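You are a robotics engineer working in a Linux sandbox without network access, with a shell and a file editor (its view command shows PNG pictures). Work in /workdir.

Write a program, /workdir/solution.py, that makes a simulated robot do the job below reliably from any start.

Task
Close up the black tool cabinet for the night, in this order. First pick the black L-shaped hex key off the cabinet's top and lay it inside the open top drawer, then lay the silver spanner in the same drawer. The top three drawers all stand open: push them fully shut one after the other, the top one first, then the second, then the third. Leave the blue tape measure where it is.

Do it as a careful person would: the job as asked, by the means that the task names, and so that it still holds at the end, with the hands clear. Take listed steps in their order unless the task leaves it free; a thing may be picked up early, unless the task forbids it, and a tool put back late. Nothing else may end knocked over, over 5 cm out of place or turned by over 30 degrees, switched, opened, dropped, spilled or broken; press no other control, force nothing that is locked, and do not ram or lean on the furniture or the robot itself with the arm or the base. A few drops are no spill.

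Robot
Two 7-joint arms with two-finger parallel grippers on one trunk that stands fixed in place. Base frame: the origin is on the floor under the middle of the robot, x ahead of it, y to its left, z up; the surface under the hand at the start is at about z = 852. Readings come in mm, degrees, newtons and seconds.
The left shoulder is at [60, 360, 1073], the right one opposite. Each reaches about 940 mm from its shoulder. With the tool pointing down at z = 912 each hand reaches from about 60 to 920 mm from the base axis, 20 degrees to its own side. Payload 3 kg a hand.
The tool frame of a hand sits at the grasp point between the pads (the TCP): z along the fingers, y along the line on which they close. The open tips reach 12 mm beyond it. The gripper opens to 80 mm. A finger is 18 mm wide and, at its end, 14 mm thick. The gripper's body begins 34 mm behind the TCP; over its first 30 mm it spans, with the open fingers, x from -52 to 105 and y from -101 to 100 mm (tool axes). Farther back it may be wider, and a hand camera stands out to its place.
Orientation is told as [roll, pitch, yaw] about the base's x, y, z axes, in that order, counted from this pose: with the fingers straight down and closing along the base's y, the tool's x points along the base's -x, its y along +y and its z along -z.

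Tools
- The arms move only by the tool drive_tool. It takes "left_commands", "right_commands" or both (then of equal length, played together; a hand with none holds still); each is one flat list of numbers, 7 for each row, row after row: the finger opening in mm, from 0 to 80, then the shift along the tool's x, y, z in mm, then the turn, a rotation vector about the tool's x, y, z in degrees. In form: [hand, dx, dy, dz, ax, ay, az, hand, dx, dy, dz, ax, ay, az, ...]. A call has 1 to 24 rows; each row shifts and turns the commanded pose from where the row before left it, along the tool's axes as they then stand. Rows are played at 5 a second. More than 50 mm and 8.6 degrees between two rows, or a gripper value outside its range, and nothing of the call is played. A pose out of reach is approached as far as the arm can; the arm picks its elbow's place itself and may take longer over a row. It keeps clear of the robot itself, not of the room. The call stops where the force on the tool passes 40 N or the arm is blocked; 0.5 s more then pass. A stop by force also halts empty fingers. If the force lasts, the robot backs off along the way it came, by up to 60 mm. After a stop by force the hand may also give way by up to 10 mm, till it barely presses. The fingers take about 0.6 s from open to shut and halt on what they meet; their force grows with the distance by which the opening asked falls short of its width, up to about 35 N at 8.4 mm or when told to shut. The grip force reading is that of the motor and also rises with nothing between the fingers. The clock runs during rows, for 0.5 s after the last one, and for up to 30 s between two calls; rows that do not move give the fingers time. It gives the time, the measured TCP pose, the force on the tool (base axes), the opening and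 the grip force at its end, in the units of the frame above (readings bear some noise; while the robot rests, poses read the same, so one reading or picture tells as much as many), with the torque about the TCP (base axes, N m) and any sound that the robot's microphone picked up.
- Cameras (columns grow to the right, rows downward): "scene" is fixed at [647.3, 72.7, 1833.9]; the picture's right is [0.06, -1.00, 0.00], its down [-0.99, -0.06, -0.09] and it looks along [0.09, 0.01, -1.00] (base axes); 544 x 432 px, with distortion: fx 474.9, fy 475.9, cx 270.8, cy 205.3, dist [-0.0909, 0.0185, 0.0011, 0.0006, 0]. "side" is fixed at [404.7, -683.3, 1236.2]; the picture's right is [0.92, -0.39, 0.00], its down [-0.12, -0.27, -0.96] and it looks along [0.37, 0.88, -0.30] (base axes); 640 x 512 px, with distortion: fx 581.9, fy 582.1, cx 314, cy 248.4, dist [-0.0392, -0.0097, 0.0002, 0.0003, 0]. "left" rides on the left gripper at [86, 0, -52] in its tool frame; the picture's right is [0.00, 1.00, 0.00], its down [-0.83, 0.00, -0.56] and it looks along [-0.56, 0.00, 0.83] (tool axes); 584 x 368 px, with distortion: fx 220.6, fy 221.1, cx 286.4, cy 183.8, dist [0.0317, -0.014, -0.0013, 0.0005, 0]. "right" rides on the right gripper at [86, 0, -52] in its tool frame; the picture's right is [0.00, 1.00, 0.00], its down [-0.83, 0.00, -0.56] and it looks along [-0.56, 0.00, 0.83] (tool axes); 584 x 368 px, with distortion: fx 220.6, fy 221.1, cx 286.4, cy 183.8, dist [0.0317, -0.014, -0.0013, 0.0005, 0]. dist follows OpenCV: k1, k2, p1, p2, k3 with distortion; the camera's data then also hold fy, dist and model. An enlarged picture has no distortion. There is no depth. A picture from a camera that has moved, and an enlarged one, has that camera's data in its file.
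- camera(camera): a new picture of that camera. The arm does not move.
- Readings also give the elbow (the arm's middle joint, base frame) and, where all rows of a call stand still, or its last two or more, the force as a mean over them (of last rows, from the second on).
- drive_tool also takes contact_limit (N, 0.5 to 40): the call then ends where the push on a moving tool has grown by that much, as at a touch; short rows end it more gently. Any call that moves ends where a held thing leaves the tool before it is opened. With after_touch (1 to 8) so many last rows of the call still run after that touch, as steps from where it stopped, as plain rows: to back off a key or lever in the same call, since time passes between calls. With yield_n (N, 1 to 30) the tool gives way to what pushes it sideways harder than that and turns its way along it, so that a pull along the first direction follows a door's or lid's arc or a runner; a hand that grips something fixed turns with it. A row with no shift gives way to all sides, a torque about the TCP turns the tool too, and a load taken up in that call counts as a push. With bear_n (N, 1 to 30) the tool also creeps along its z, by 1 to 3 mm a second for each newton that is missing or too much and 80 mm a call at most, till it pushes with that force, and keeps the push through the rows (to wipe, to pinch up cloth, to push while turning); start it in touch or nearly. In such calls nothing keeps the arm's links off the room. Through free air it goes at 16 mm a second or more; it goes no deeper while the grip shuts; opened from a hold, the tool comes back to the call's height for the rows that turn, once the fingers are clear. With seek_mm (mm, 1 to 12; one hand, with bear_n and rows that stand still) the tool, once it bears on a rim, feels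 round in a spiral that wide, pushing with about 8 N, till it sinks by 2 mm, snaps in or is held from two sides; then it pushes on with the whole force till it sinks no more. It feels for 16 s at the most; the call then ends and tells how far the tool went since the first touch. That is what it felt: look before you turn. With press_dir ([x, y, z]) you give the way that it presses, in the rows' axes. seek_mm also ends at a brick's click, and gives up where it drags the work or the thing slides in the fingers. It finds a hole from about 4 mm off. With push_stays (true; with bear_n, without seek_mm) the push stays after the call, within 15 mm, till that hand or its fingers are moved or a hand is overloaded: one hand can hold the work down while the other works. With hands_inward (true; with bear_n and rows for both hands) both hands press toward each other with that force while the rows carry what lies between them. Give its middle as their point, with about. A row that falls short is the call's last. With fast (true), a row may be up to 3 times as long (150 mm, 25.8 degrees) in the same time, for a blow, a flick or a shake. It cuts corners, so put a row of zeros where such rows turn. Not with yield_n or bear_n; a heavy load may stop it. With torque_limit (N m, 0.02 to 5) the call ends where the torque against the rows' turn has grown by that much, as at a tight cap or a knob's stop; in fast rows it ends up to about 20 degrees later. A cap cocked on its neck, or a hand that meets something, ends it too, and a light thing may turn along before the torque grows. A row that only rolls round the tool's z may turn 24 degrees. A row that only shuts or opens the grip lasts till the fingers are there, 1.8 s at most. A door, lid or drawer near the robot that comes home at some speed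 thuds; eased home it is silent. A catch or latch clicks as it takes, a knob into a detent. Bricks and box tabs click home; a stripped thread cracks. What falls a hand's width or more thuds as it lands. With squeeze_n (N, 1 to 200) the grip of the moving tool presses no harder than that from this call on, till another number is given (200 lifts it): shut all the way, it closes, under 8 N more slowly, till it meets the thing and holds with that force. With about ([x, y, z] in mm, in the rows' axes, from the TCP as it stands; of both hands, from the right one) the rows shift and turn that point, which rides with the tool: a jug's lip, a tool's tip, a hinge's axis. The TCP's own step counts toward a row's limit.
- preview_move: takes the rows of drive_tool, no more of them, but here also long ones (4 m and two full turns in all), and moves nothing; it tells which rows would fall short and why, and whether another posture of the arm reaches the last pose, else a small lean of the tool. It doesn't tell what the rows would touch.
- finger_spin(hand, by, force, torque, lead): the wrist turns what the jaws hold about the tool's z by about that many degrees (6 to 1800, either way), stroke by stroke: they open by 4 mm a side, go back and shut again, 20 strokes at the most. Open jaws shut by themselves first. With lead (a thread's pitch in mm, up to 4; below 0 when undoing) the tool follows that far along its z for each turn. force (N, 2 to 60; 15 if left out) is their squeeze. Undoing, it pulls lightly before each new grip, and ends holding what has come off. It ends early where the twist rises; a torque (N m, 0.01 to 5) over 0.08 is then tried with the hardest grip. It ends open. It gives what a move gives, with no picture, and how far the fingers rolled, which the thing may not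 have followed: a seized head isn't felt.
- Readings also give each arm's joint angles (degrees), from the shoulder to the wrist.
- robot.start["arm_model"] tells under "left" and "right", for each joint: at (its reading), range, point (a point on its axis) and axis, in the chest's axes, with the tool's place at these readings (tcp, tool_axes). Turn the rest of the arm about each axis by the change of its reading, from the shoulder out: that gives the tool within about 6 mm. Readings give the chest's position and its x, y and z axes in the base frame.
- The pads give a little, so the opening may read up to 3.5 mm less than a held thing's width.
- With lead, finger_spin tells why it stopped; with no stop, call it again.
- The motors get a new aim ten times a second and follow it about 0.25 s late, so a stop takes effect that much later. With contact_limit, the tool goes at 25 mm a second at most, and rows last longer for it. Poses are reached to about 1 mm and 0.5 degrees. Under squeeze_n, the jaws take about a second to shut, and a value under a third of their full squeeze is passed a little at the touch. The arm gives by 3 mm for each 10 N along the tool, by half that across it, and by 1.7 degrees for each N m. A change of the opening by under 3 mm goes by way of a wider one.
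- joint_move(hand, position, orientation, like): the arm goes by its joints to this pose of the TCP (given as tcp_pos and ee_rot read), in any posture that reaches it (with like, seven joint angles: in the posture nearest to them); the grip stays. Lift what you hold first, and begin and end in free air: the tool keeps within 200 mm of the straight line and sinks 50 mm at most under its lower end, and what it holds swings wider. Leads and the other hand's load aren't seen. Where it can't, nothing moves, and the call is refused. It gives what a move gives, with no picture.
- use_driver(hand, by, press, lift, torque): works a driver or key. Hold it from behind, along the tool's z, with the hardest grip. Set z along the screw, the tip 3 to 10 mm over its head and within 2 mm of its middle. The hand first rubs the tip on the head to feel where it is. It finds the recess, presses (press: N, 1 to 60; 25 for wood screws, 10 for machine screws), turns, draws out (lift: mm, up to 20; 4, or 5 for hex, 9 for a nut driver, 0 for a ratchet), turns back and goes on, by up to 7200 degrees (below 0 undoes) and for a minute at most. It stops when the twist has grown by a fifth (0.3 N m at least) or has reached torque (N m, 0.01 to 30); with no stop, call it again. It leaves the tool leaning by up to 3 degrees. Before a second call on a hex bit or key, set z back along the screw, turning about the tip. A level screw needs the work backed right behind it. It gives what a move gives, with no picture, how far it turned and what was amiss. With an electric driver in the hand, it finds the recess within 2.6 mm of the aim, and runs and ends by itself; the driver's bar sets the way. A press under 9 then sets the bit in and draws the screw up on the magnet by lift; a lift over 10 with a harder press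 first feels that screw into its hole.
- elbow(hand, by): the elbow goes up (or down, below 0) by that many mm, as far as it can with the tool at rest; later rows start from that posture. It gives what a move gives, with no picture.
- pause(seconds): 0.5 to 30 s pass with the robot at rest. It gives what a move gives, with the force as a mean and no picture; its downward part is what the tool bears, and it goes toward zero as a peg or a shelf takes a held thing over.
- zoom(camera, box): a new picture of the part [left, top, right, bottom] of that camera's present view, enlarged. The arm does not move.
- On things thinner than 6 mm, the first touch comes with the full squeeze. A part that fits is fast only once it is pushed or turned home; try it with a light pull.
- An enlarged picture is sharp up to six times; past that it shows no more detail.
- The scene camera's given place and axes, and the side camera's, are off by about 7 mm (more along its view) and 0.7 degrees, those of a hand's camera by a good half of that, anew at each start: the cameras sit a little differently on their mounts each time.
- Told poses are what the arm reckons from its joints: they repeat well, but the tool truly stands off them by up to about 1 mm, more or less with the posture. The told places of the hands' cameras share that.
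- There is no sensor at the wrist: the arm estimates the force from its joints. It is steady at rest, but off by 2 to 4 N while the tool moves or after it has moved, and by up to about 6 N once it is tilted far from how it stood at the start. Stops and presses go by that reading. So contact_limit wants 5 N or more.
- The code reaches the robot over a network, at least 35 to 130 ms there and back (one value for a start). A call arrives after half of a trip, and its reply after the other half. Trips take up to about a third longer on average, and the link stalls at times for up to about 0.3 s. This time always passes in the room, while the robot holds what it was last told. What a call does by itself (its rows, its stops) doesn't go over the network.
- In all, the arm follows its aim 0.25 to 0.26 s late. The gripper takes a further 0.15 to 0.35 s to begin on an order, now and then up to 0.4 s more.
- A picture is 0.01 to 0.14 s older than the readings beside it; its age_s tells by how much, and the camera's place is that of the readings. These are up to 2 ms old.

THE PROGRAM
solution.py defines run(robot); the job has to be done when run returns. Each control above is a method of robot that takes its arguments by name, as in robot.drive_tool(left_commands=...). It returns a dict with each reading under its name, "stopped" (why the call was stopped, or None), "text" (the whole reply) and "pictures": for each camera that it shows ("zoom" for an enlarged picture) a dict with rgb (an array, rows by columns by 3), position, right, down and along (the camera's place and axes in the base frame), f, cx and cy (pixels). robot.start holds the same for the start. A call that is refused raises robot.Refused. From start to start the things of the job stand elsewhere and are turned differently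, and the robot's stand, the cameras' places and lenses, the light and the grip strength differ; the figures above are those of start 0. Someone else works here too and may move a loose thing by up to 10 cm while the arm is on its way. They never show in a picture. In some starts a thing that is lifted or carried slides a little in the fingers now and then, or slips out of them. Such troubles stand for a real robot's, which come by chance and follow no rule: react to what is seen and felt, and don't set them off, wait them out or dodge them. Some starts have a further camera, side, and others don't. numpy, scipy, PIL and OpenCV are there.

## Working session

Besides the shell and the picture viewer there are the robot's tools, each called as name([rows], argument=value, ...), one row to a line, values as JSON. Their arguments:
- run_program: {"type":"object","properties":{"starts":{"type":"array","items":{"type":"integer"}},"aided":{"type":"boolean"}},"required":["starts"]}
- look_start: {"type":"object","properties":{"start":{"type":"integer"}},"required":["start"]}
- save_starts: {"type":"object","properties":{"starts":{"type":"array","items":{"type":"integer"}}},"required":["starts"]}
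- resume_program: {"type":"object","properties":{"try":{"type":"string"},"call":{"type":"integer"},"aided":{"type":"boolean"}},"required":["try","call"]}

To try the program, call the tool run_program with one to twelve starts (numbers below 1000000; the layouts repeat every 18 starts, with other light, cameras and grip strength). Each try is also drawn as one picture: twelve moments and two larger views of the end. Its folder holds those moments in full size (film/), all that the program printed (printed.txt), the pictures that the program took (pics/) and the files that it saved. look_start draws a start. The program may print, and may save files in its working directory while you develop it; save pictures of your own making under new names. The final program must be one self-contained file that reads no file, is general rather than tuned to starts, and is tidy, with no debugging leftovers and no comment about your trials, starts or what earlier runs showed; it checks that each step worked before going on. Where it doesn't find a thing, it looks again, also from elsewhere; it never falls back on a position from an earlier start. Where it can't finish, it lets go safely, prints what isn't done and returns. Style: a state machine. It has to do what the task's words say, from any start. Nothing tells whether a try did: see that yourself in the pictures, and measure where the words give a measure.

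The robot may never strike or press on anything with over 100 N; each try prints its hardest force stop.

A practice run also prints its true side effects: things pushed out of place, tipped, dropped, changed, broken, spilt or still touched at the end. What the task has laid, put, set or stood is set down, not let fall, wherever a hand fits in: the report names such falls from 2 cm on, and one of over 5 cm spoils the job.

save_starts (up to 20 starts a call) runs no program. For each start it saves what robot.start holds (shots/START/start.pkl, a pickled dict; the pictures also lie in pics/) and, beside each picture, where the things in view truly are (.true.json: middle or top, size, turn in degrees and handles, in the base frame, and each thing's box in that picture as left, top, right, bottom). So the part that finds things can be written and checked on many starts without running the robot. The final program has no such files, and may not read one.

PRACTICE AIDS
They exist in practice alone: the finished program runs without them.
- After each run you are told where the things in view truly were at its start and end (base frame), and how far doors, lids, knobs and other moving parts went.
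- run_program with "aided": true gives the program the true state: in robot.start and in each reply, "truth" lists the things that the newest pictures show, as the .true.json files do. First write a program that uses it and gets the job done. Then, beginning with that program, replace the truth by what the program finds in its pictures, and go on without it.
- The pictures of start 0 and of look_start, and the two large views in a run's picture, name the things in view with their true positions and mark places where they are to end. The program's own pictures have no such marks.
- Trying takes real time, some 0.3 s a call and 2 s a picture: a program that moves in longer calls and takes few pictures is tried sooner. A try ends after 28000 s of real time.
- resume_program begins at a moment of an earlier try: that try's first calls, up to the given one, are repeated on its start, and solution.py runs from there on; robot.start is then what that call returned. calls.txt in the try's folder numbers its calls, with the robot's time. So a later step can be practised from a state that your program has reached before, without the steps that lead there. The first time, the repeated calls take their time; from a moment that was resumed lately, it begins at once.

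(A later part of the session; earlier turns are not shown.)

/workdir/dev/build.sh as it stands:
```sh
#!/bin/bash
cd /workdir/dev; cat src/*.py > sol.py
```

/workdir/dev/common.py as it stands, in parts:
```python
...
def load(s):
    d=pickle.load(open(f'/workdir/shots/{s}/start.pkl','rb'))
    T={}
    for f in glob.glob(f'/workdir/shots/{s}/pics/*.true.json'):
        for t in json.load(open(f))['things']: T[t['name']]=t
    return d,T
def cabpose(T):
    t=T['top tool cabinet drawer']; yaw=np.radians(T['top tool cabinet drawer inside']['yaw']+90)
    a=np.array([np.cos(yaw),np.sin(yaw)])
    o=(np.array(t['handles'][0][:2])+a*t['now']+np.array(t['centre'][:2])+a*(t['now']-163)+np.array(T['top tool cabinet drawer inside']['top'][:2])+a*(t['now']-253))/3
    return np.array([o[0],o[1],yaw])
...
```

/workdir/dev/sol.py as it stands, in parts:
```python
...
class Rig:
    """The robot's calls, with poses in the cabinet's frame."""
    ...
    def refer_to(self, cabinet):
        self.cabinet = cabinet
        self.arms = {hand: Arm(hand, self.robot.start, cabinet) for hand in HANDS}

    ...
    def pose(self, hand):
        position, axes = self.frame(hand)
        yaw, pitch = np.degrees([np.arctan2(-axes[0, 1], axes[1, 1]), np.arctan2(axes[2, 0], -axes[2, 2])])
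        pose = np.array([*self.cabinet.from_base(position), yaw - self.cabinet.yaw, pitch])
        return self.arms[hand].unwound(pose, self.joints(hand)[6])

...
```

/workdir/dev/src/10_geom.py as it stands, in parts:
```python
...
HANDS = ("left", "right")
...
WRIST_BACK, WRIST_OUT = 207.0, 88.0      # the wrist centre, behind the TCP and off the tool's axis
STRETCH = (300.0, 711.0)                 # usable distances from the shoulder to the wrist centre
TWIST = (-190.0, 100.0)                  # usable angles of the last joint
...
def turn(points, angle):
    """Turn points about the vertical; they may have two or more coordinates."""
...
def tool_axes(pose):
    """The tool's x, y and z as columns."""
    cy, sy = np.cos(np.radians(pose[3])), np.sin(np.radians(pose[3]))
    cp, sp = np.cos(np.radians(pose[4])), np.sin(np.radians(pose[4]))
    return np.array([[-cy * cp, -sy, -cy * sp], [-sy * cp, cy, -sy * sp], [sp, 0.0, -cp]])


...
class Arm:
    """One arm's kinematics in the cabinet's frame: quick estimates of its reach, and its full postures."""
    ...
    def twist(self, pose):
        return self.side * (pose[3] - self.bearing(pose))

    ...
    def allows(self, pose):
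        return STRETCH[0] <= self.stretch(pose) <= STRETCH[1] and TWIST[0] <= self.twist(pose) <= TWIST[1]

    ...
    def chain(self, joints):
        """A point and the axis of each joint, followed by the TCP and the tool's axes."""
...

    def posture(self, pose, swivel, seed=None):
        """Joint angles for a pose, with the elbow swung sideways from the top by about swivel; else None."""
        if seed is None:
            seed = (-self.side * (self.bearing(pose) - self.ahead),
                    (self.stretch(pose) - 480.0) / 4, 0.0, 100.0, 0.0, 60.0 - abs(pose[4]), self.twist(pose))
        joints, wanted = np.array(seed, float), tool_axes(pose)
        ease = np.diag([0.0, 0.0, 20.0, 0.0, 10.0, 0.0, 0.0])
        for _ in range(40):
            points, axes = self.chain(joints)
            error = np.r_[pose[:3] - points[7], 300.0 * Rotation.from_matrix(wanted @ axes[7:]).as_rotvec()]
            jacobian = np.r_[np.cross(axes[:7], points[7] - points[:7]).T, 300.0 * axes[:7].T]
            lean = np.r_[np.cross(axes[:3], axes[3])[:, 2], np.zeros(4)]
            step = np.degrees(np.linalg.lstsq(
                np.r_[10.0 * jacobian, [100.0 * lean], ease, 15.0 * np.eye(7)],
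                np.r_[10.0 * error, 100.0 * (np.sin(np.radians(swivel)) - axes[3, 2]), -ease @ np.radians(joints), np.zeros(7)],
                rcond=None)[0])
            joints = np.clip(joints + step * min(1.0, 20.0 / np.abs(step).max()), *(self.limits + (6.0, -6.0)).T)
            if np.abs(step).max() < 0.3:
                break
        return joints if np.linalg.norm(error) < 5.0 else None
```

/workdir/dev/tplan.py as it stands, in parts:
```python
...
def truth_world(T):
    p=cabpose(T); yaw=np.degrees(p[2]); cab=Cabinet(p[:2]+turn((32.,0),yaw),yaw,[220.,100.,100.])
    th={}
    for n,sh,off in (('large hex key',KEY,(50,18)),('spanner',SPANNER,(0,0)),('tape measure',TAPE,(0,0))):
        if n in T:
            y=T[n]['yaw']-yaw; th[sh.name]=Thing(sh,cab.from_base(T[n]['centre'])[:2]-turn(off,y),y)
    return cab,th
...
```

```bash
cd /workdir/dev; cat exp1.py tplan.py common.py rect2.py show.py
```

```text
# ======== aided experiment
import pickle
def truth_world(T):
    t=T['top tool cabinet drawer']; yaw=T['top tool cabinet drawer inside']['yaw']+90
    a=turn((1.,0),yaw)
    o=(np.array(t['handles'][0][:2])+a*t['now']+np.array(t['centre'][:2])+a*(t['now']-163)+np.array(T['top tool cabinet drawer inside']['top'][:2])+a*(t['now']-253))/3
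    return Cabinet(o+32*a,yaw,[220.,100.,100.])
def truth_things(T,cab):
    th={}
    for n,sh,off in (('large hex key',KEY,(50,18)),('spanner',SPANNER,(0,0)),('tape measure',TAPE,(0,0))):
        if n in T:
            y=T[n]['yaw']-cab.yaw; th[sh.name]=Thing(sh,cab.from_base(T[n]['centre'])[:2]-turn(off,y),y,TOP_Z if T[n]['centre'][2]>930 else FLOOR_Z)
    return th
class Log:
    def __init__(s,robot): s.r=robot; s.start=robot.start; s.Refused=robot.Refused; s.T={}; s.pics=[]; s.tag=''; s.now=dict(robot.start); s.up(robot.start); s.n=0
    def up(s,r):
        for t in r.get('truth',[]): s.T[t['name']]=t
    def __getattr__(s,name):
        def f(**k):
            r=getattr(s.r,name)(**k); s.up(r); s.n+=1
            s.now.update({a:b for a,b in r.items() if a not in('pictures','truth')})
            for c,p in r.get('pictures',{}).items():
                s.pics.append(dict(tag=s.tag,cam=k.get('camera'),pic=p,now={a:b for a,b in s.now.items() if a not in('pictures','truth')},T=dict(s.T),seen=[t['name'] for t in r.get('truth',[])]))
            h='left' if 'left_commands' in k else 'right'
            if name=='drive_tool':
                print(f"  #{s.n} {s.tag} t{r['t']} {h} n{len(k[h+'_commands'])//7} p{r[h+'_tcp_pos']} r{r[h+'_ee_rot']} F{r[h+'_wrist_force']} g{r[h+'_finger_gap']}/{r[h+'_gripper_force']} q{[round(x) for x in r[h+'_joint angles']]}",r['stopped'] or '',[l for l in r['text'].split('\n') if not l.startswith(('left','right','t:','chest'))] or '')
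            if name=='preview_move' and 'every row' not in r['text']: print('  preview',r['text'])
            return r
        return f
def desc(g): return f"{'SLIDE' if g.slide else 'pick'} {g.hand} pose {g.pose.round().tolist()} off {g.offset:.0f} skew {g.skew} open {g.opening} cost {g.cost:.0f} -> {g.way[-1].round().tolist()} n{len(g.way)}"
def park_pose(hand,cab):
    arm=Reach(hand,cab); P=Planner(cab,[])
    for az in (50,40,30,20,10,0):
        p=cab.from_base(SHOULDER[hand]+turn((340.,0,130.),SIDE[hand]*az))
        pose=np.array([*p,SIDE[hand]*az-cab.yaw,0.])
        if P.room(hand,pose,80)>80: break
    return pose
def zoom_box(pic,pts):
    R=np.array([pic['right'],pic['down'],pic['along']]); Q=(pts-pic['position'])@R.T
    u=Q[:,0]/Q[:,2]*pic['f']+pic['cx']; v=Q[:,1]/Q[:,2]*pic['f']+pic['cy']; H,W=pic['rgb'].shape[:2]
    return [int(max(0,u.min())),int(max(0,v.min())),int(min(W,u.max())),int(min(H,v.max()))]
def run(robot):
    L=Log(robot)
    try: go(L)
    finally: pickle.dump(L.pics,open('pics.pkl','wb'))
def go(L):
    rig=Rig(L); cab=rig.cabinet=truth_world(L.T)
    def travel(hand,end,others=()):
        P=Planner(cab,others); way=P.route(hand,rig.pose(hand),end,80.)
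        rig.reaches(hand,way)
        return rig.move(hand,way)
    L.tag='park'
    for h in HANDS: travel(h,park_pose(h,cab))
    rig.rest(); L.tag='scene'
    sp=rig.call('camera',camera='scene')['pictures']['scene']
    def scene_zoom(a0,a1,b0,b1,z=TOP_Z): rig.call('zoom',camera='scene',box=zoom_box(sp,cab.to_base(np.array([[a,b,z] for a in(a0,a1) for b in (b0,b1)],float))))
    for b0,b1 in((-360,30),(-30,360)): L.tag='topzoom'; scene_zoom(-20,400,b0,b1)
    surveyed=set(); active=[None]
    def use(hand):
        if active[0] not in (None,hand): L.tag='park'; travel(active[0],park_pose(active[0],cab),truth_things(L.T,cab).values())
        active[0]=hand
        if hand in surveyed: return
        surveyed.add(hand); arm=Reach(hand,cab); L.tag='survey'
        b=min(np.arange(-160.,161,40),key=lambda b:abs(arm.stretch(np.array([-60,b,1130.,0,0]))-520)+.2*abs(b))
        for yaw in (80,0,-80):
            pose=arm.unwound(np.array([-60,b,1130.,yaw*SIDE[hand],0.]))
            if not arm.allows(pose): print('survey not allowed',pose)
            travel(hand,pose); rig.rest(); rig.call('camera',camera=hand)
    for name in ('hex key','spanner'):
        for attempt in range(5):
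            th=truth_things(L.T,cab); t=th[name]; others=[x for k,x in th.items() if k!=name]
            P=Planner(cab,others); gs=P.picks(t,count=1) or P.slides(t,count=1)
            if not gs: print('NO PLAN',name); return
            g=gs[0]; h=g.hand; print(name,t.at.round(),t.yaw,desc(g)); use(h)
            L.tag='hover'; rig.grip(h,80); travel(h,g.hover,th.values()); rig.trim(h,g.hover); rig.call('camera',camera=h)
            t2=truth_things(L.T,cab)[name]
            if np.linalg.norm(t2.at-t.at)>3: print('MOVED',t.at,t2.at); continue
            rig.reaches(h,[g.above,g.pose,*g.way])
            L.tag='above'; rig.grip(h,g.opening); rig.move(h,[g.above],step=12.); rig.trim(h,g.above); rig.call('camera',camera=h)
            L.tag='down'
            st=rig.move(h,[shifted(g.pose,z=4.)],step=4.,contact_limit=8.)
            st=rig.move(h,[shifted(g.pose,z=-5.)],step=.7,contact_limit=5.)
            rig.rest(); p=rig.pose(h); print('touch dz',(p-g.pose).round(1),rig.force(h).round(1))
            rig.move(h,[shifted(p,z=1.)]); rig.rest(); print('after up',(rig.pose(h)-g.pose).round(1),rig.force(h).round(1))
            L.tag='close'; rig.grip(h,0); rig.rest(); print('closed',rig.gap(h),rig.force(h).round(1)); rig.call('camera',camera=h)
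            if g.slide:
                L.tag='slide'; dz=rig.pose(h)[2]-g.pose[2]
                st=rig.move(h,[shifted(w,z=dz) for w in g.way],step=8.,turn_step=3.)
                rig.rest(); rig.call('camera',camera=h); rig.grip(h,g.width+16); e=shifted(g.way[-1],z=HOVER_UP)
                rig.move(h,[e,backed(e,HOVER_BACK)],step=12.); rig.grip(h,80); rig.rest(); L.tag='slid'; rig.call('camera',camera=h)
                t2=truth_things(L.T,cab)[name]; ex=g.thing.moved(g.pose[:2],g.way[-1][:2]-g.pose[:2],g.way[-1][3]-g.pose[3]); print('slid to',t2.at.round(),t2.yaw,'expected',ex.at.round(),ex.yaw)
                continue
            L.tag='carry'
            st=rig.move(h,g.way[:1],step=6.) or rig.move(h,g.way[1:-1],step=18.,turn_step=5.)
            if st: rig.rest(); rig.call('camera',camera=h); rig.call('camera',camera='scene'); print('carry stop',st); return
            rig.trim(h,g.way[-2]); L.tag='held'; rig.call('camera',camera=h); print('held',L.T.get({'hex key':'large hex key'}.get(name,name)))
            L.tag='lay'; st=rig.move(h,[shifted(g.way[-1],z=6.)],step=5.,contact_limit=8.)
            if not st: st=rig.move(h,[shifted(g.way[-1],z=-5.)],step=.7,contact_limit=5.)
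            rig.rest(); print('lay dz',(rig.pose(h)-g.way[-1]).round(1),rig.force(h).round(1))
            rig.move(h,[shifted(rig.pose(h),z=1.)]); rig.grip(h,g.width+20); rig.move(h,[g.way[-2]],step=10.); rig.grip(h,80); rig.rest()
            L.tag='laid'; rig.call('camera',camera=h)
            break
    L.tag='park'; travel(active[0],park_pose(active[0],cab)); rig.rest(); L.tag='drawerzoom'; scene_zoom(-280,30,-340,340,FLOOR_Z+40)
    for k in range(3):
        P=Planner(cab,[]); z=HANDLE_Z-LIP/2-k*DRAWER_STEP+2; best=[]
        for h in HANDS:
            arm=P.arms[h]
            for b in np.arange(-160.,161,40):
                s=np.array([-cab.out[k]-HANDLE-15-35,b,z,0,-45.]); e=np.array([-HANDLE-15,b,z,0,-45.])
                if arm.allows(s) and arm.allows(e): best.append((max(abs(arm.stretch(s)-520),abs(arm.stretch(e)-520))+.3*abs(b)+abs(arm.twist(s))+(30 if h!=active[0] else 0),h,s,e))
        _,h,s,e=min(best,key=lambda x:x[0]); print('push',k,h,s,e); use(h)
        L.tag='topush'; rig.grip(h,0)
        p=rig.pose(h)
        if p[2]>PANEL_Z+60: travel(h,shifted(s,z=TRAVEL_Z-s[2]))
        else: rig.move(h,[np.array([s[0],*p[1:]])],step=20.)
        rig.reaches(h,[s,e]); rig.move(h,[s],step=20.); rig.trim(h,s); rig.call('camera',camera=h)
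        L.tag='push'
        for a in [*np.arange(s[0]+45,e[0]-20,60),e[0]-20,e[0]-10,e[0]-4,e[0],e[0]+3,e[0]+6]:
            st=rig.move(h,[np.array([a,*e[1:]])],step=4. if a<e[0]-15 else 1.,contact_limit=20.)
            print('   a',round(rig.pose(h)[0]-e[0],1),rig.force(h).round(1))
            if st: break
        rig.rest(); print('   end a',round(rig.pose(h)[0]-e[0],1),rig.force(h).round(1))
        rig.move(h,[shifted(rig.pose(h),a=-60.)],step=10.); cab.out[k]=0.; rig.rest(); L.tag='shut'; rig.call('camera',camera=h); rig.call('camera',camera='scene')
        print([ (t['name'][:5],t['now']) for t in L.T.values() if 'now' in t])
    p=rig.pose(h); L.tag='park'; rig.move(h,[shifted(p,a=-40.),shifted(p,a=-40.,z=TRAVEL_Z-p[2])]); travel(h,park_pose(h,cab)); rig.rest(); L.tag='end'; rig.call('camera',camera='scene')
from common import *
import time, sol
from sol import *
def truth_world(T):
    p=cabpose(T); yaw=np.degrees(p[2]); cab=Cabinet(p[:2]+turn((32.,0),yaw),yaw,[220.,100.,100.])
    th={}
    for n,sh,off in (('large hex key',KEY,(50,18)),('spanner',SPANNER,(0,0)),('tape measure',TAPE,(0,0))):
        if n in T:
            y=T[n]['yaw']-yaw; th[sh.name]=Thing(sh,cab.from_base(T[n]['centre'])[:2]-turn(off,y),y)
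    return cab,th
def desc(g): return f"{'pick' if g.width else 'SLIDE'} {g.hand} pose {g.pose.round().tolist()} sw {g.swivel} open {g.opening} cost {g.cost:.0f} -> {g.way[-1].round().tolist()} n{len(g.way)}"
if __name__=='__main__':
  for s in map(int,sys.argv[1:]):
    d,T=load(s); cab,th=truth_world(T); arms={h:Arm(h,d,cab) for h in HANDS}
    for n in ('hex key','spanner'):
        t0=time.time()
        P=Planner(cab,arms,[t for k,t in th.items() if k!=n and not (n=='spanner' and k=='hex key')])
        g=P.picks(th[n]); t1=time.time()
        if not g: g=P.slides(th[n])
        print(s,n,f'{t1-t0:.1f}s {time.time()-t1:.1f}s',desc(g[0]) if g else None, arms[g[0].hand].posture(g[0].pose,g[0].swivel).round().astype(int).tolist() if g else '')
    for k in range(3):
        t0=time.time(); p=Planner(cab,arms,[]).pushes(k,'right'); h,sw,a,b=p[0]; cab.out[k]=0
        print('    push',k,f'{time.time()-t0:.1f}s',h,sw,a.round().tolist(),*[arms[h].posture(x,sw).round().astype(int).tolist() for x in (a,b)])
import json,glob,pickle,sys,numpy as np,cv2
def load(s):
    d=pickle.load(open(f'/workdir/shots/{s}/start.pkl','rb'))
    T={}
    for f in glob.glob(f'/workdir/shots/{s}/pics/*.true.json'):
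        for t in json.load(open(f))['things']: T[t['name']]=t
    return d,T
def cabpose(T):
    t=T['top tool cabinet drawer']; yaw=np.radians(T['top tool cabinet drawer inside']['yaw']+90)
    a=np.array([np.cos(yaw),np.sin(yaw)])
    o=(np.array(t['handles'][0][:2])+a*t['now']+np.array(t['centre'][:2])+a*(t['now']-163)+np.array(T['top tool cabinet drawer inside']['top'][:2])+a*(t['now']-253))/3
    return np.array([o[0],o[1],yaw])
def c2w(pose,P):
    P=np.asarray(P,float); c,s=np.cos(pose[2]),np.sin(pose[2])
    return np.stack([pose[0]+c*P[...,0]-s*P[...,1],pose[1]+s*P[...,0]+c*P[...,1],P[...,2]],-1)
def w2c(pose,P):
    P=np.asarray(P,float); c,s=np.cos(pose[2]),np.sin(pose[2]); x=P[...,0]-pose[0]; y=P[...,1]-pose[1]
    return np.stack([c*x+s*y,-s*x+c*y,P[...,2]],-1)
def proj(p,P):
    R=np.array([p['right'],p['down'],p['along']]); Q=(np.asarray(P,float)-p['position'])@R.T
    z=np.maximum(Q[...,2],1e-3); x=Q[...,0]/z; y=Q[...,1]/z
    k=p.get('dist'); k=np.zeros(5) if k is None else k
    r2=np.minimum(x*x+y*y,3); g=1+k[0]*r2+k[1]*r2*r2
    xd=x*g+2*k[2]*x*y+k[3]*(r2+2*x*x); yd=y*g+k[2]*(r2+2*y*y)+2*k[3]*x*y
    return np.stack([p['f']*xd+p['cx'],p.get('fy',p['f'])*yd+p['cy']],-1)
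def gam(im,g=0.6): return (255*(im/255.)**g).astype(np.uint8)
from common import *
def grid(p,fn,xr,yr,sc,tick):
    X,Y=np.meshgrid(np.arange(xr[0],xr[1],1/sc),np.arange(yr[1],yr[0],-1/sc))
    uv=proj(p,fn(X,Y)).astype(np.float32)
    im=gam(cv2.remap(p['rgb'],uv[...,0],uv[...,1],cv2.INTER_CUBIC),.5)[:,:,::-1].copy(); o=im.copy()
    for x in range(-(-xr[0]//tick)*tick,xr[1],tick):
        c=int((x-xr[0])*sc); cv2.line(o,(c,0),(c,9999),(0,255,255),1); cv2.putText(im,str(x),(c+1,12),0,.35,(0,255,255))
    for y in range(-(-yr[0]//tick)*tick,yr[1],tick):
        c=int((yr[1]-y)*sc); cv2.line(o,(0,c),(9999,c),(0,255,255),1); cv2.putText(im,str(y),(1,c-1),0,.35,(0,255,255))
    return cv2.addWeighted(im,.85,o,.15,0)
def tile(ims,ncol):
    H=max(i.shape[0] for i in ims); W=max(i.shape[1] for i in ims)
    ims=[np.pad(i,((0,H-i.shape[0]),(0,W-i.shape[1]),(0,0))) for i in ims]
    while len(ims)%ncol: ims.append(ims[0]*0)
    return np.vstack([np.hstack(ims[i:i+ncol]) for i in range(0,len(ims),ncol)])
if __name__=='__main__':
    L=lambda n: pickle.load(open(f'../runs/002_start3/{n}.pkl','rb'))
    ims=[]
    for n in ['g0','g90']:
        p,st=L(n); t=st['left_tcp_pos']
        ims.append(grid(p,lambda X,Y:np.stack([t[0]-X,X*0+t[1],t[2]+Y],-1),(-140,260),(-40,340),2,20))
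    p,_=L('front')
    for b in (295,340):
        ims.append(grid(p,lambda X,Y:np.stack([748-X,X*0+b,Y],-1),(-70,250),(790,1000),2.5,20))
    cv2.imwrite('m1.png',tile(ims,2))
from common import *
out=sys.argv[1]; ncol=int(sys.argv[2]); ims=[]
for f in sys.argv[3:]:
    im=gam(cv2.imread(f)); cv2.putText(im,f.split('/')[-1][:-4],(5,20),0,.6,(0,255,255),1); ims.append(im)
H=max(i.shape[0] for i in ims); W=max(i.shape[1] for i in ims)
ims=[np.pad(i,((0,H-i.shape[0]),(0,W-i.shape[1]),(0,0))) for i in ims]
while len(ims)%ncol: ims.append(ims[0]*0)
cv2.imwrite(out,np.vstack([np.hstack(ims[i:i+ncol]) for i in range(0,len(ims),ncol)]))
```

```bash
cd /workdir/dev; python3 - <<'E'
from common import *
d,T=load(0)
import pprint
pprint.pprint(d['arm_model'])
print([k for k in d])
for s in range(18):
    d,T=load(s); print(s,list(d['pictures']),np.round(cabpose(T)[:2]),round(np.degrees(cabpose(T)[2]),1),d['left_tcp_pos'],d['right_tcp_pos'],d['pictures']['scene']['position'])
E
python3 show.py m1.png 3 ../shots/{0,1,2,3,4,5}/pics/*scene.png; ls ../shots/0/pics
```

```text
{'left': {'at': [13.02, -19.46, 8.09, 120.63, 2.72, 78.62, 20.06],
          'axis': [[0.0, 0.0, -1.0],
                   [0.2252, 0.9743, 0.0],
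                   [0.3245, -0.075, -0.9429],
                   [0.3523, 0.9347, 0.0469],
                   [-0.9207, 0.3372, 0.1965],
                   [0.3439, 0.939, 0.0003],
                   [-0.0008, -0.0001, 1.0]],
          'point': [[60.0, 360.0, 0.0],
                    [60.0, 360.0, 0.0],
                    [-42.6, 383.7, 298.0],
                    [29.9, 355.0, 325.2],
                    [397.3, 216.3, 330.5],
                    [397.3, 216.3, 330.5],
                    [480.0, 186.0, 223.6]],
          'range': [[-164.0, 164.0],
                    [-99.0, 99.0],
                    [-164.0, 164.0],
                    [6.0, 174.0],
                    [-164.0, 164.0],
                    [-33.0, 179.0],
                    [-209.0, 119.0]],
          'slides': [False, False, False, False, False, False, False],
          'tcp': [480.1, 186.0, 123.6],
          'tool_axes': [[-1.0, 0.001, -0.0008],
                        [0.0011, 1.0, 0.0001],
                        [0.0008, 0.0001, -1.0]]},
 'right': {'at': [15.35, 7.73, 4.8, 90.92, -0.64, 81.38, 20.19],
           'axis': [[0.0, 0.0, 1.0],
                    [-0.2648, 0.9643, 0.0],
                    [0.1298, 0.0356, 0.9909],
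                    [-0.3439, 0.939, 0.0113],
                    [0.9278, 0.3416, -0.1499],
                    [-0.3454, 0.9384, 0.0003],
                    [-0.0001, 0.0003, -1.0]],
           'point': [[60.0, -360.0, 0.0],
                     [60.0, -360.0, 0.0],
                     [101.0, -348.7, 313.1],
                     [177.7, -320.5, 302.1],
                     [545.9, -186.0, 326.1],
                     [545.9, -186.0, 326.1],
                     [628.5, -155.5, 219.1]],
           'range': [[-164.0, 164.0],
                     [-99.0, 99.0],
                     [-164.0, 164.0],
                     [6.0, 174.0],
                     [-164.0, 164.0],
                     [-33.0, 179.0],
                     [-209.0, 119.0]],
           'slides': [False, False, False, False, False, False, False],
           'tcp': [628.5, -155.5, 119.1],
           'tool_axes': [[-1.0, -0.0003, 0.0001],
                         [-0.0003, 1.0, 0.0003],
                         [-0.0001, 0.0003, -1.0]]}}
['stopped', 'text', 't', 'left_tcp_pos', 'left_ee_rot', 'left_wrist_force', 'left_moment', 'left_finger_gap', 'left_gripper_force', 'left_joint angles', 'left_elbow', 'right_tcp_pos', 'right_ee_rot', 'right_wrist_force', 'right_moment', 'right_finger_gap', 'right_gripper_force', 'right_joint angles', 'right_elbow', 'chest position', 'chest axes', 'pictures', 'arm_model']
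0 ['scene', 'right', 'left', 'side'] [741.  34.] 45.0 [479.9, 186.1, 1196.8] [628.4, -155.6, 1192.0] [ 647.3   72.7 1833.9]
1 ['scene', 'right', 'left', 'side'] [698.  50.] 0.0 [641.8, 276.2, 1161.2] [526.1, -190.7, 1152.5] [ 530.5   84.6 1805.8]
2 ['scene', 'right', 'left', 'side'] [ 648. -100.] 0.0 [499.2, 121.6, 1237.3] [487.5, -304.4, 1203.9] [ 570.  -285.8 1812.3]
3 ['scene', 'right', 'left', 'side'] [748.   0.] 0.0 [357.3, 656.4, 1145.0] [507.3, -198.2, 1159.8] [ 667.1 -214.1 1936.3]
4 ['scene', 'right', 'left', 'side'] [648.   0.] 0.0 [650.3, 232.8, 1194.6] [490.7, -203.2, 1209.8] [ 556.6 -223.8 1760.5]
5 ['scene', 'right', 'left', 'side'] [ 459. -459.] -45.0 [478.0, -81.8, 1149.4] [192.0, -758.4, 1178.9] [ 543.3 -341.3 1866.7]
6 ['scene', 'right', 'left', 'side'] [600. 317.] 45.0 [351.7, 526.4, 1253.5] [484.2, 16.0, 1177.6] [ 493.2  190.  1820.1]
7 ['scene', 'right', 'left', 'side'] [ 600. -317.] -45.0 [484.9, -11.5, 1155.9] [317.6, -435.7, 1251.8] [ 291.2 -185.7 1772.7]
8 ['scene', 'right', 'left', 'side'] [671. 247.] 45.0 [452.0, 438.5, 1202.7] [512.7, -77.4, 1231.5] [ 710.6   79.1 1837.3]
9 ['scene', 'right', 'left', 'side'] [648.   0.] 0.0 [367.7, 646.6, 1157.4] [508.0, -184.6, 1199.9] [ 516.2  280.4 1988. ]
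10 ['scene', 'right', 'left', 'side'] [698. -50.] 0.0 [492.3, 240.1, 1159.3] [468.3, -254.5, 1218.3] [ 538.2   84.4 1812.9]
11 ['scene', 'right', 'left', 'side'] [648.   0.] 0.0 [500.6, 274.5, 1247.5] [561.3, -165.7, 1190.6] [ 595.8   83.3 1822.8]
12 ['scene', 'right', 'left', 'side'] [ 648. -100.] 0.0 [650.7, 148.6, 1214.5] [505.1, -287.8, 1219.1] [ 413.  -140.4 1788.4]
13 ['scene', 'right', 'left', 'side'] [648.  50.] 0.0 [517.0, 326.3, 1193.0] [628.3, -251.0, 1171.2] [ 546.6  106.7 1799.2]
14 ['scene', 'right', 'left', 'side'] [648.   0.] 0.0 [610.7, 213.1, 1167.2] [484.9, -199.2, 1183.0] [ 351.5  -20.2 1752.9]
15 ['scene', 'right', 'left', 'side'] [ 698. -150.] 0.0 [595.7, 134.8, 1152.0] [569.3, -380.1, 1240.6] [ 636.3  124.  1777.5]
16 ['scene', 'right', 'left', 'side'] [698.   0.] 0.0 [501.7, 210.4, 1238.3] [556.2, -250.1, 1163.0] [ 612.6  -13.9 1813.5]
17 ['scene', 'right', 'left', 'side'] [ 600. -317.] -45.0 [484.0, -33.1, 1173.1] [381.6, -524.7, 1220.0] [ 405.8 -312.4 1780.2]
000_left.json
000_left.png
000_left.true.json
000_right.json
000_right.png
000_right.true.json
000_scene.json
000_scene.png
000_scene.true.json
000_side.json
000_side.png
000_side.true.json
```

View /workdir/dev/m1.png

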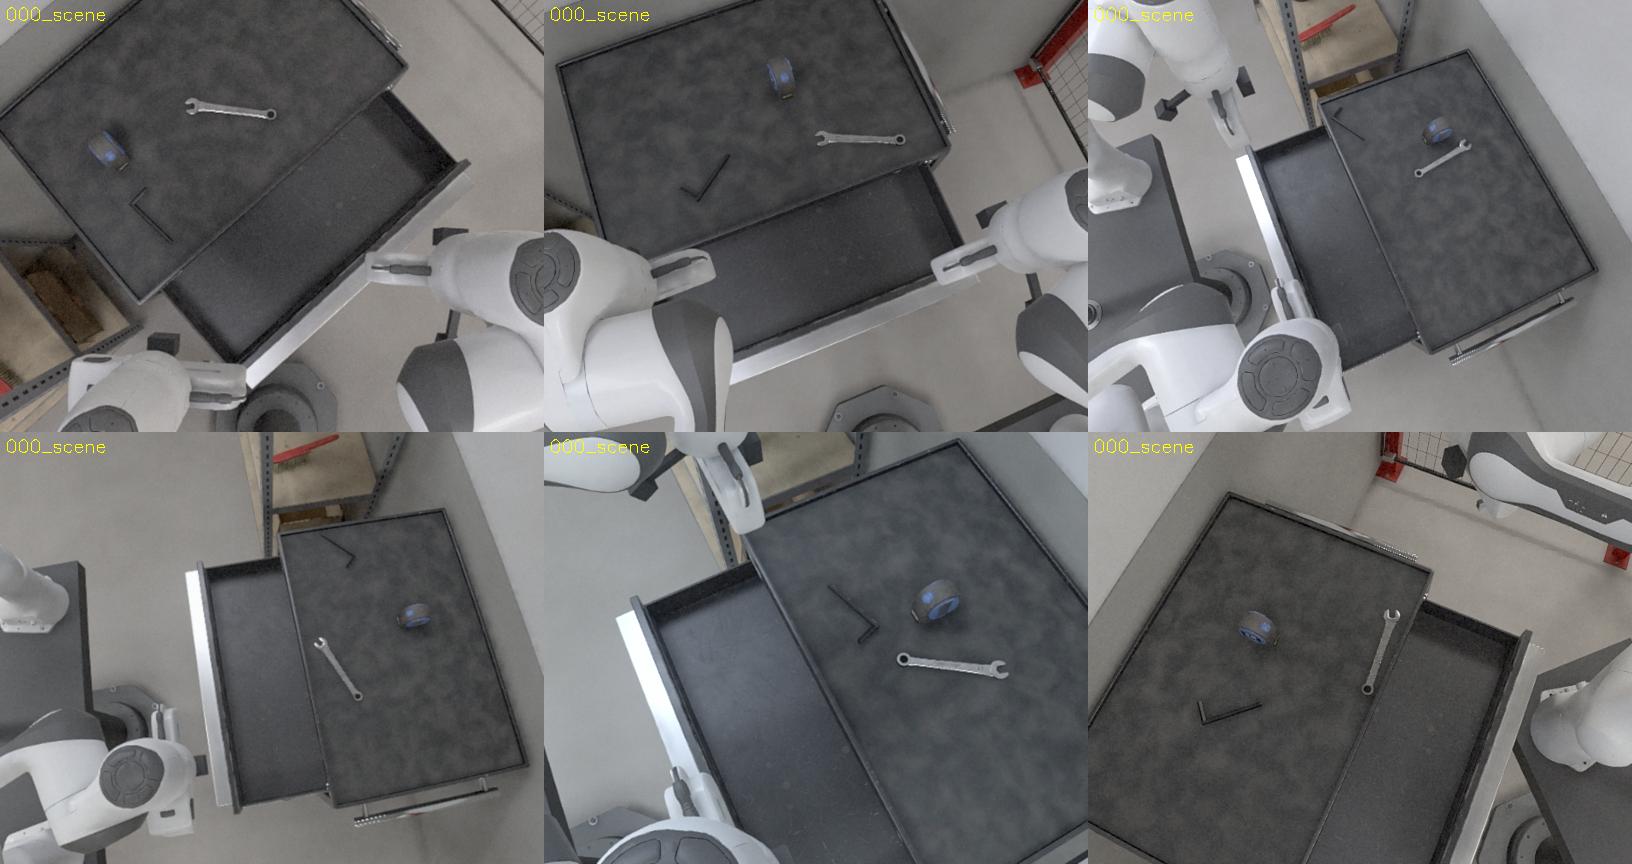

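```bash
cd /workdir/dev; grep -n "topush\|push " ../runs/003_start0/printed.txt | cut -c1-230 | awk 'NR<=60'
```

```text
87:push 0 right [-304. -120.  914.    0.  -45.] [ -49. -120.  914.    0.  -45.]
96:  #155 topush t209.8 right n3 p[693.2, 43.2, 1129.9] r[0.2, 0.0, 125.0] F[0.1, 0.8, 0.2] g0.0/25.3 q[17, 50, 39, 40, -29, 96, -84]  ['stops so far: 1']
97:  #157 topush t214.0 right n14 p[632.8, -241.9, 1109.4] r[0.0, -45.3, 44.7] F[0.1, -1.5, -0.9] g0.0/25.4 q[-40, -10, 48, 131, 67, 34, -86]  ['stops so far: 1']
98:  #159 topush t216.8 right n10 p[633.7, -243.8, 913.9] r[0.3, -44.9, 45.0] F[1.2, -0.3, -0.9] g0.0/25.4 q[-37, 23, 52, 129, 90, 9, -126]  ['stops so far: 1']
99:  #161 topush t218.7 right n1 p[634.2, -243.2, 915.1] r[0.4, -44.9, 44.9] F[0.4, -0.4, -1.3] g0.0/25.5 q[-37, 23, 51, 129, 90, 9, -126]  ['stops so far: 1']
100:  #163 topush t220.5 right n1 p[634.1, -242.9, 913.7] r[-0.1, -45.3, 44.8] F[0.3, -0.7, -0.3] g0.0/25.5 q[-37, 23, 52, 128, 93, 8, -129]  ['stops so far: 1']
101:  #165 topush t222.4 right n1 p[633.0, -243.2, 913.9] r[-0.1, -45.3, 44.8] F[0.8, -0.6, -0.7] g0.0/24.9 q[-37, 23, 52, 128, 93, 8, -129]  ['stops so far: 1']
102:  #167 push t225.5 right n12 p[665.3, -212.3, 913.4] r[-0.1, -44.5, 45.3] F[-2.4, -1.9, -0.8] g0.0/25.5 q[-30, 28, 49, 122, 83, 4, -119]  ['stops so far: 1']
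104:  #168 push t229.3 right n16 p[707.3, -169.5, 913.8] r[0.0, -45.1, 45.1] F[-4.5, -2.9, -1.0] g0.0/25.9 q[-19, 33, 42, 114, 73, 2, -107]  ['stops so far: 1']
106:  #169 push t233.0 right n16 p[750.8, -126.2, 913.7] r[0.0, -45.1, 45.1] F[-0.8, -4.2, -1.5] g0.0/25.8 q[-6, 38, 31, 105, 61, 4, -92]  ['stops so far: 1']
108:  #170 push t236.8 right n15 p[792.8, -83.8, 914.0] r[0.5, -44.7, 44.7] F[-1.9, -4.3, 0.8] g0.0/25.7 q[7, 43, 20, 93, 51, 9, -77]  ['stops so far: 1']
110:  #171 push t238.0 right n3 p[800.0, -76.9, 913.9] r[0.0, -45.0, 45.2] F[-3.2, -2.3, -1.2] g0.0/25.2 q[8, 44, 18, 91, 50, 9, -76]  ['stops so far: 1']
112:  #172 push t240.6 right n10 p[807.1, -69.5, 914.1] r[0.0, -45.0, 45.1] F[0.3, -2.2, -1.1] g0.0/25.6 q[10, 46, 17, 88, 49, 10, -74]  ['heard: click', 'stops so far: 1']
114:  #173 push t242.4 right n6 p[812.1, -66.4, 913.7] r[0.0, -45.1, 45.1] F[0.7, -1.9, 0.4] g0.0/25.5 q[10, 46, 16, 87, 48, 10, -73]  ['stops so far: 1']
116:  #174 push t243.8 right n4 p[813.8, -62.9, 913.4] r[0.1, -45.0, 44.7] F[-0.8, -0.1, -0.4] g0.0/25.6 q[11, 47, 15, 86, 48, 10, -71]  ['stops so far: 1']
118:  #175 push t245.2 right n4 p[814.2, -63.0, 913.9] r[-0.2, -45.0, 45.1] F[-7.5, -4.1, 0.6] g0.0/25.1 q[11, 47, 15, 86, 48, 10, -71]  ['stops so far: 1']
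120:  #176 push t247.3 right n6 p[814.4, -63.2, 914.1] r[-0.2, -44.8, 45.1] F[-1.0, -0.9, 0.2] g0.0/25.4 q[11, 47, 15, 86, 47, 11, -71] stopped in row 6 (right hand): the force on the tool changed by as much as was asked; the comm
123:  #178 push t250.3 right n6 p[772.3, -105.1, 914.2] r[-0.2, -44.8, 45.1] F[1.7, -0.1, -0.3] g0.0/25.3 q[0, 40, 26, 99, 55, 6, -83]  ['stops so far: 1']
125:push 1 right [-184.     0.   820.5    0.   -45. ] [-49.    0.  820.5   0.  -45. ]
126:  #182 topush t252.8 right n3 p[772.3, -104.8, 914.1] r[-0.2, -44.8, 45.1] F[1.7, 0.7, 0.2] g0.0/25.7 q[0, 40, 26, 99, 54, 6, -83]  ['stops so far: 1']
127:  #183 topush t254.3 right n4 p[717.9, -157.9, 913.6] r[-0.2, -44.8, 45.0] F[1.7, 0.7, 0.3] g0.0/25.4 q[-17, 35, 42, 113, 66, 1, -100]  ['stops so far: 1']
128:  #185 topush t256.6 right n8 p[633.5, -73.0, 821.6] r[0.3, -45.1, 44.7] F[0.0, 0.6, -0.3] g0.0/25.8 q[-27, 66, 65, 120, 44, -33, -98]  ['stops so far: 1']
129:  #187 topush t258.4 right n1 p[634.1, -74.3, 820.2] r[0.4, -45.1, 44.7] F[0.9, -0.5, -0.4] g0.0/25.6 q[-27, 65, 64, 121, 43, -32, -96]  ['stops so far: 1']
130:  #189 topush t260.3 right n1 p[634.2, -74.3, 820.3] r[-0.2, -44.8, 45.1] F[1.3, -1.0, -0.3] g0.0/25.6 q[-26, 64, 63, 121, 43, -32, -94]  ['stops so far: 1']
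131:  #191 topush t262.9 right n1 p[633.0, -74.0, 820.9] r[0.3, -45.1, 45.2] F[1.3, -0.4, 0.5] g0.0/25.6 q[-26, 63, 63, 122, 41, -31, -93]  ['stops so far: 1']
132:  #193 push t266.0 right n12 p[664.1, -42.5, 820.2] r[-0.5, -45.0, 45.3] F[-3.5, -4.4, -1.8] g0.0/25.7 q[-16, 60, 55, 113, 42, -26, -88]  ['stops so far: 1']
134:  #194 push t269.8 right n16 p[707.3, 0.7, 820.4] r[0.1, -44.9, 44.9] F[-2.6, -4.0, -1.3] g0.0/25.5 q[0, 57, 42, 98, 50, -16, -86]  ['stops so far: 1']
136:  #195 push t270.9 right n3 p[715.1, 8.5, 820.6] r[0.0, -45.0, 45.0] F[-3.1, -2.8, -2.4] g0.0/25.4 q[3, 57, 39, 96, 51, -14, -85]  ['stops so far: 1']
138:  #196 push t273.5 right n10 p[724.2, 14.6, 821.0] r[0.0, -45.1, 45.0] F[-0.8, -1.2, -0.5] g0.0/25.3 q[6, 57, 36, 93, 51, -12, -83]  ['stops so far: 1']
140:  #197 push t275.1 right n5 p[726.6, 19.6, 820.4] r[0.0, -45.1, 45.0] F[0.9, 0.3, 0.3] g0.0/25.8 q[8, 57, 34, 92, 52, -11, -82]  ['stops so far: 1']
142:  #198 push t276.5 right n4 p[728.8, 21.0, 820.3] r[0.0, -45.1, 45.0] F[-1.1, -1.2, 1.1] g0.0/25.5 q[8, 57, 33, 91, 52, -10, -82]  ['heard: click', 'stops so far: 1']
144:  #199 push t277.9 right n4 p[729.4, 21.6, 820.6] r[0.0, -45.0, 45.0] F[-6.6, -6.7, 1.5] g0.0/25.3 q[9, 57, 32, 91, 52, -10, -82]  ['stops so far: 1']
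146:  #200 push t279.9 right n6 p[729.4, 21.6, 821.1] r[0.0, -44.7, 44.8] F[-20.1, -9.2, 14.6] g0.0/25.3 q[10, 56, 31, 91, 52, -10, -81] stopped in row 6 (right hand): the force on the tool changed by as much as was asked; the com
149:  #202 push t282.8 right n6 p[687.2, -19.4, 820.9] r[0.0, -44.6, 44.8] F[1.0, 0.0, -1.6] g0.0/25.3 q[-7, 57, 48, 106, 46, -20, -85]  ['stops so far: 1']
151:push 2 right [-184.   40.  727.    0.  -45.] [-49.  40. 727.   0. -45.]
152:  #206 topush t285.2 right n3 p[687.4, -19.8, 820.8] r[0.0, -44.6, 44.8] F[0.7, -0.2, -0.9] g0.0/25.6 q[-7, 57, 48, 106, 46, -20, -85]  ['stops so far: 1']
153:  #207 topush t286.6 right n4 p[634.1, -74.1, 820.5] r[-0.1, -44.7, 44.8] F[1.6, 2.0, 0.8] g0.0/25.1 q[-24, 60, 60, 122, 39, -30, -87]  ['stops so far: 1']
155:  #209 topush t288.3 right n6 p[611.3, -50.6, 746.1] r[0.4, -45.0, 44.9] F[0.3, -0.6, -0.3] g0.0/25.7 q[-7, 60, 36, 122, 2, -33, -45]  ['stops so far: 1']
156:  #211 topush t290.4 right n6 p[610.3, -49.3, 743.6] r[0.3, -45.0, 45.0] F[0.6, 0.7, -1.3] g0.0/25.3 q[-7, 60, 36, 122, 3, -33, -45]  ['stops so far: 1']
157:  #213 topush t292.6 right n5 p[610.1, -48.6, 741.2] r[-0.2, -44.6, 45.4] F[-0.4, -0.2, -1.0] g0.0/25.6 q[-6, 60, 35, 122, 3, -33, -45]  ['stops so far: 1']
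158:  #215 topush t294.7 right n4 p[609.0, -48.0, 738.3] r[0.8, -44.6, 44.7] F[0.0, 0.4, 0.2] g0.0/25.5 q[-6, 60, 35, 121, 3, -33, -45]  ['stops so far: 1']
159:  #217 push t297.8 right n12 p[636.8, -13.7, 727.9] r[-0.2, -44.7, 45.3] F[-3.0, -3.5, 2.7] g0.0/25.7 q[1, 63, 32, 112, 4, -29, -43]  ['stops so far: 1']
161:  #218 push t301.5 right n16 p[679.2, 29.2, 726.3] r[-0.1, -45.3, 45.2] F[-1.0, -1.4, -0.3] g0.0/25.3 q[8, 67, 29, 98, 7, -23, -43]  ['stops so far: 1']
163:  #219 push t302.7 right n3 p[686.4, 36.1, 726.8] r[-0.1, -45.2, 44.7] F[-2.5, -2.9, -0.2] g0.0/25.3 q[10, 67, 28, 96, 9, -21, -42]  ['stops so far: 1']
165:  #220 push t305.5 right n11 p[694.4, 43.3, 727.2] r[0.2, -44.9, 44.9] F[-1.3, -2.0, 0.6] g0.0/25.4 q[11, 68, 28, 93, 9, -19, -42]  ['stops so far: 1']
167:  #221 push t307.3 right n6 p[698.2, 47.3, 727.5] r[0.2, -44.9, 44.9] F[0.3, -0.3, 0.7] g0.0/25.3 q[12, 68, 27, 92, 9, -18, -42]  ['heard: click', 'stops so far: 1']
169:  #222 push t308.7 right n4 p[701.2, 50.1, 726.7] r[0.2, -44.9, 44.9] F[0.2, -0.8, 1.6] g0.0/25.2 q[12, 69, 27, 90, 9, -18, -42]  ['stops so far: 1']
171:  #223 push t310.1 right n3 p[701.2, 50.1, 726.6] r[-0.2, -45.2, 45.2] F[-6.0, -6.2, 2.9] g0.0/25.9 q[12, 69, 27, 90, 9, -18, -42]  ['stops so far: 1']
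173:  #224 push t311.9 right n6 p[701.2, 50.2, 726.8] r[-0.1, -44.6, 44.9] F[-18.3, -17.9, 6.9] g0.0/25.5 q[13, 69, 26, 90, 10, -18, -42]  ['stops so far: 1']
176:  #226 push t314.7 right n6 p[664.7, 14.7, 727.4] r[-0.2, -45.0, 45.1] F[1.2, 1.1, -0.2] g0.0/24.9 q[6, 65, 30, 103, 6, -25, -42]  ['stops so far: 1']
```

```bash
cd /workdir/dev; python3 - <<'E'
import re
s=open('src/10_geom.py').read()
i=s.index('    def posture(self')
s=s[:i]+'''    def plain_posture(self, pose):
        """Rough joint angles for a pose, with the whole arm in one upright plane."""
        bearing, stretch, along = self.bearing(pose), min(self.stretch(pose), STRETCH[1]), tool_axes(pose)[:, 2]
        outward = turn((1.0, 0.0, 0.0), bearing)
        lean = np.arctan2(along @ outward, -along[2])
        rise = pose[2] + WRIST_BACK * np.cos(lean) - WRIST_OUT * np.sin(lean) - self.shoulder[2]
        slope, at_shoulder, at_wrist = np.degrees([
            np.arcsin(np.clip(rise / stretch, -1.0, 1.0)),
            np.arccos((UPPER_ARM ** 2 + stretch ** 2 - FOREARM ** 2) / (2 * UPPER_ARM * stretch)),
            np.arccos((FOREARM ** 2 + stretch ** 2 - UPPER_ARM ** 2) / (2 * FOREARM * stretch))])
        upper, fore = slope + at_shoulder + ELBOW_KINKS[0], slope - at_wrist - ELBOW_KINKS[1]
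        return np.array([self.side * (self.ahead - bearing), 90.0 - upper, 0.0, upper - fore, 0.0,
                         90.0 + fore - np.degrees(lean), self.twist(pose)])

    def posture(self, pose, swivel, seed=None):
        """Joint angles for a pose, with the elbow swung sideways from the top by about swivel; else None."""
        joints, wanted = self.plain_posture(pose) if seed is None else seed, tool_axes(pose)
        ease = np.diag([0.0, 0.0, 20.0, 0.0, 20.0, 0.0, 0.0])
        for _ in range(40):
            points, axes = self.chain(joints)
            error = np.r_[pose[:3] - points[7], 300.0 * Rotation.from_matrix(wanted @ axes[7:]).as_rotvec()]
            jacobian = np.r_[np.cross(axes[:7], points[7] - points[:7]).T, 300.0 * axes[:7].T]
            lean = np.r_[np.cross(axes[:3], axes[3])[:, 2], np.zeros(4)]
            step = np.degrees(np.linalg.lstsq(
                np.r_[10.0 * jacobian, [100.0 * lean], ease, 40.0 * np.eye(7)],
                np.r_[10.0 * error, 100.0 * (np.sin(np.radians(swivel)) - axes[3, 2]), -ease @ np.radians(joints), np.zeros(7)],
                rcond=None)[0])
            joints = np.clip(joints + step * min(1.0, 15.0 / np.abs(step).max()), *(self.limits + (4.0, -4.0)).T)
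            if np.abs(step).max() < 0.3:
                break
        return joints if np.linalg.norm(error) < 5.0 else None


'''
s=s.replace("STRETCH = (300.0, 711.0) ","UPPER_ARM, FOREARM, ELBOW_KINKS = 326.6, 392.8, (14.6, 12.1)\nSTRETCH = (300.0, 711.0) ")
open('src/10_geom.py','w').write(s)
E
./build.sh; python3 - <<'E'
import sys; sys.path.insert(0,'/workdir/dev')
from tplan import *
d,T=load(0); cab,th=truth_world(T); arms={h:Arm(h,d,cab) for h in HANDS}
class R: start=d
rig=Rig(R); rig.refer_to(cab)
for h in HANDS:
    p=rig.pose(h); print(rig.joints(h), arms[h].plain_posture(p).round(), arms[h].posture(p,0).round())
a=arms['right']
for b in (-100,0,100,200):
  for aa in (-184,-49):
    p=np.array([aa,b,727,0,-45.]); print(p,a.allows(p),a.plain_posture(p).round(),[None if (q:=a.posture(p,sw)) is None else q.round().astype(int).tolist() for sw in (-30,0,30)])
E
```

```text
[ 13.  -19.5   8.1 120.6   2.7  78.6  20.1] [ 22. -19.   0. 121.   0.  79.  22.] [ 22. -19.   0. 121.   0.  79.  22.]
[15.4  7.7  4.8 90.9 -0.6 81.4 20.2] [20.  8.  0. 91.  0. 81. 20.] [20.  8. -0. 91. -0. 81. 20.]
[-184. -100.  727.    0.  -45.] True [ 12.  56.   0. 110.   0. -26. -33.] [None, None, [-19, 66, 33, 109, -18, -20, -38]]
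[ -49. -100.  727.    0.  -45.] True [ 18.  70.   0.  78.   0.  -9. -27.] [[-2, 76, 32, 77, -12, -5, -37], [-2, 76, 32, 77, -10, -5, -38], [-2, 76, 32, 78, -3, -5, -44]]
[-184.    0.  727.    0.  -45.] True [ 21.  54.   0. 118.   0. -35. -24.] [None, None, None]
[-49.   0. 727.   0. -45.] True [ 26.  66.   0.  88.   0. -17. -19.] [None, [14, 70, 10, 80, -53, -16, 25], [8, 70, 29, 88, 8, -15, -45]]
[-184.  100.  727.    0.  -45.] True [ 32.  54.   0. 123.   0. -41. -13.] [None, None, None]
[-49. 100. 727.   0. -45.] True [ 35.  64.   0.  94.   0. -22. -10.] [None, [31, 65, 2, 92, -22, -22, 10], [17, 68, 29, 92, 22, -22, -50]]
[-184.  200.  727.    0.  -45.] True [ 45.  54.   0. 124.   0. -43.  -0.] [None, None, None]
[-49. 200. 727.   0. -45.] True [ 45.  64.   0.  95.   0. -24.  -0.] [[61, 69, -29, 90, -35, -28, 55], [45, 64, 0, 95, -1, -24, 0], [28, 69, 29, 91, 34, -27, -54]]
```

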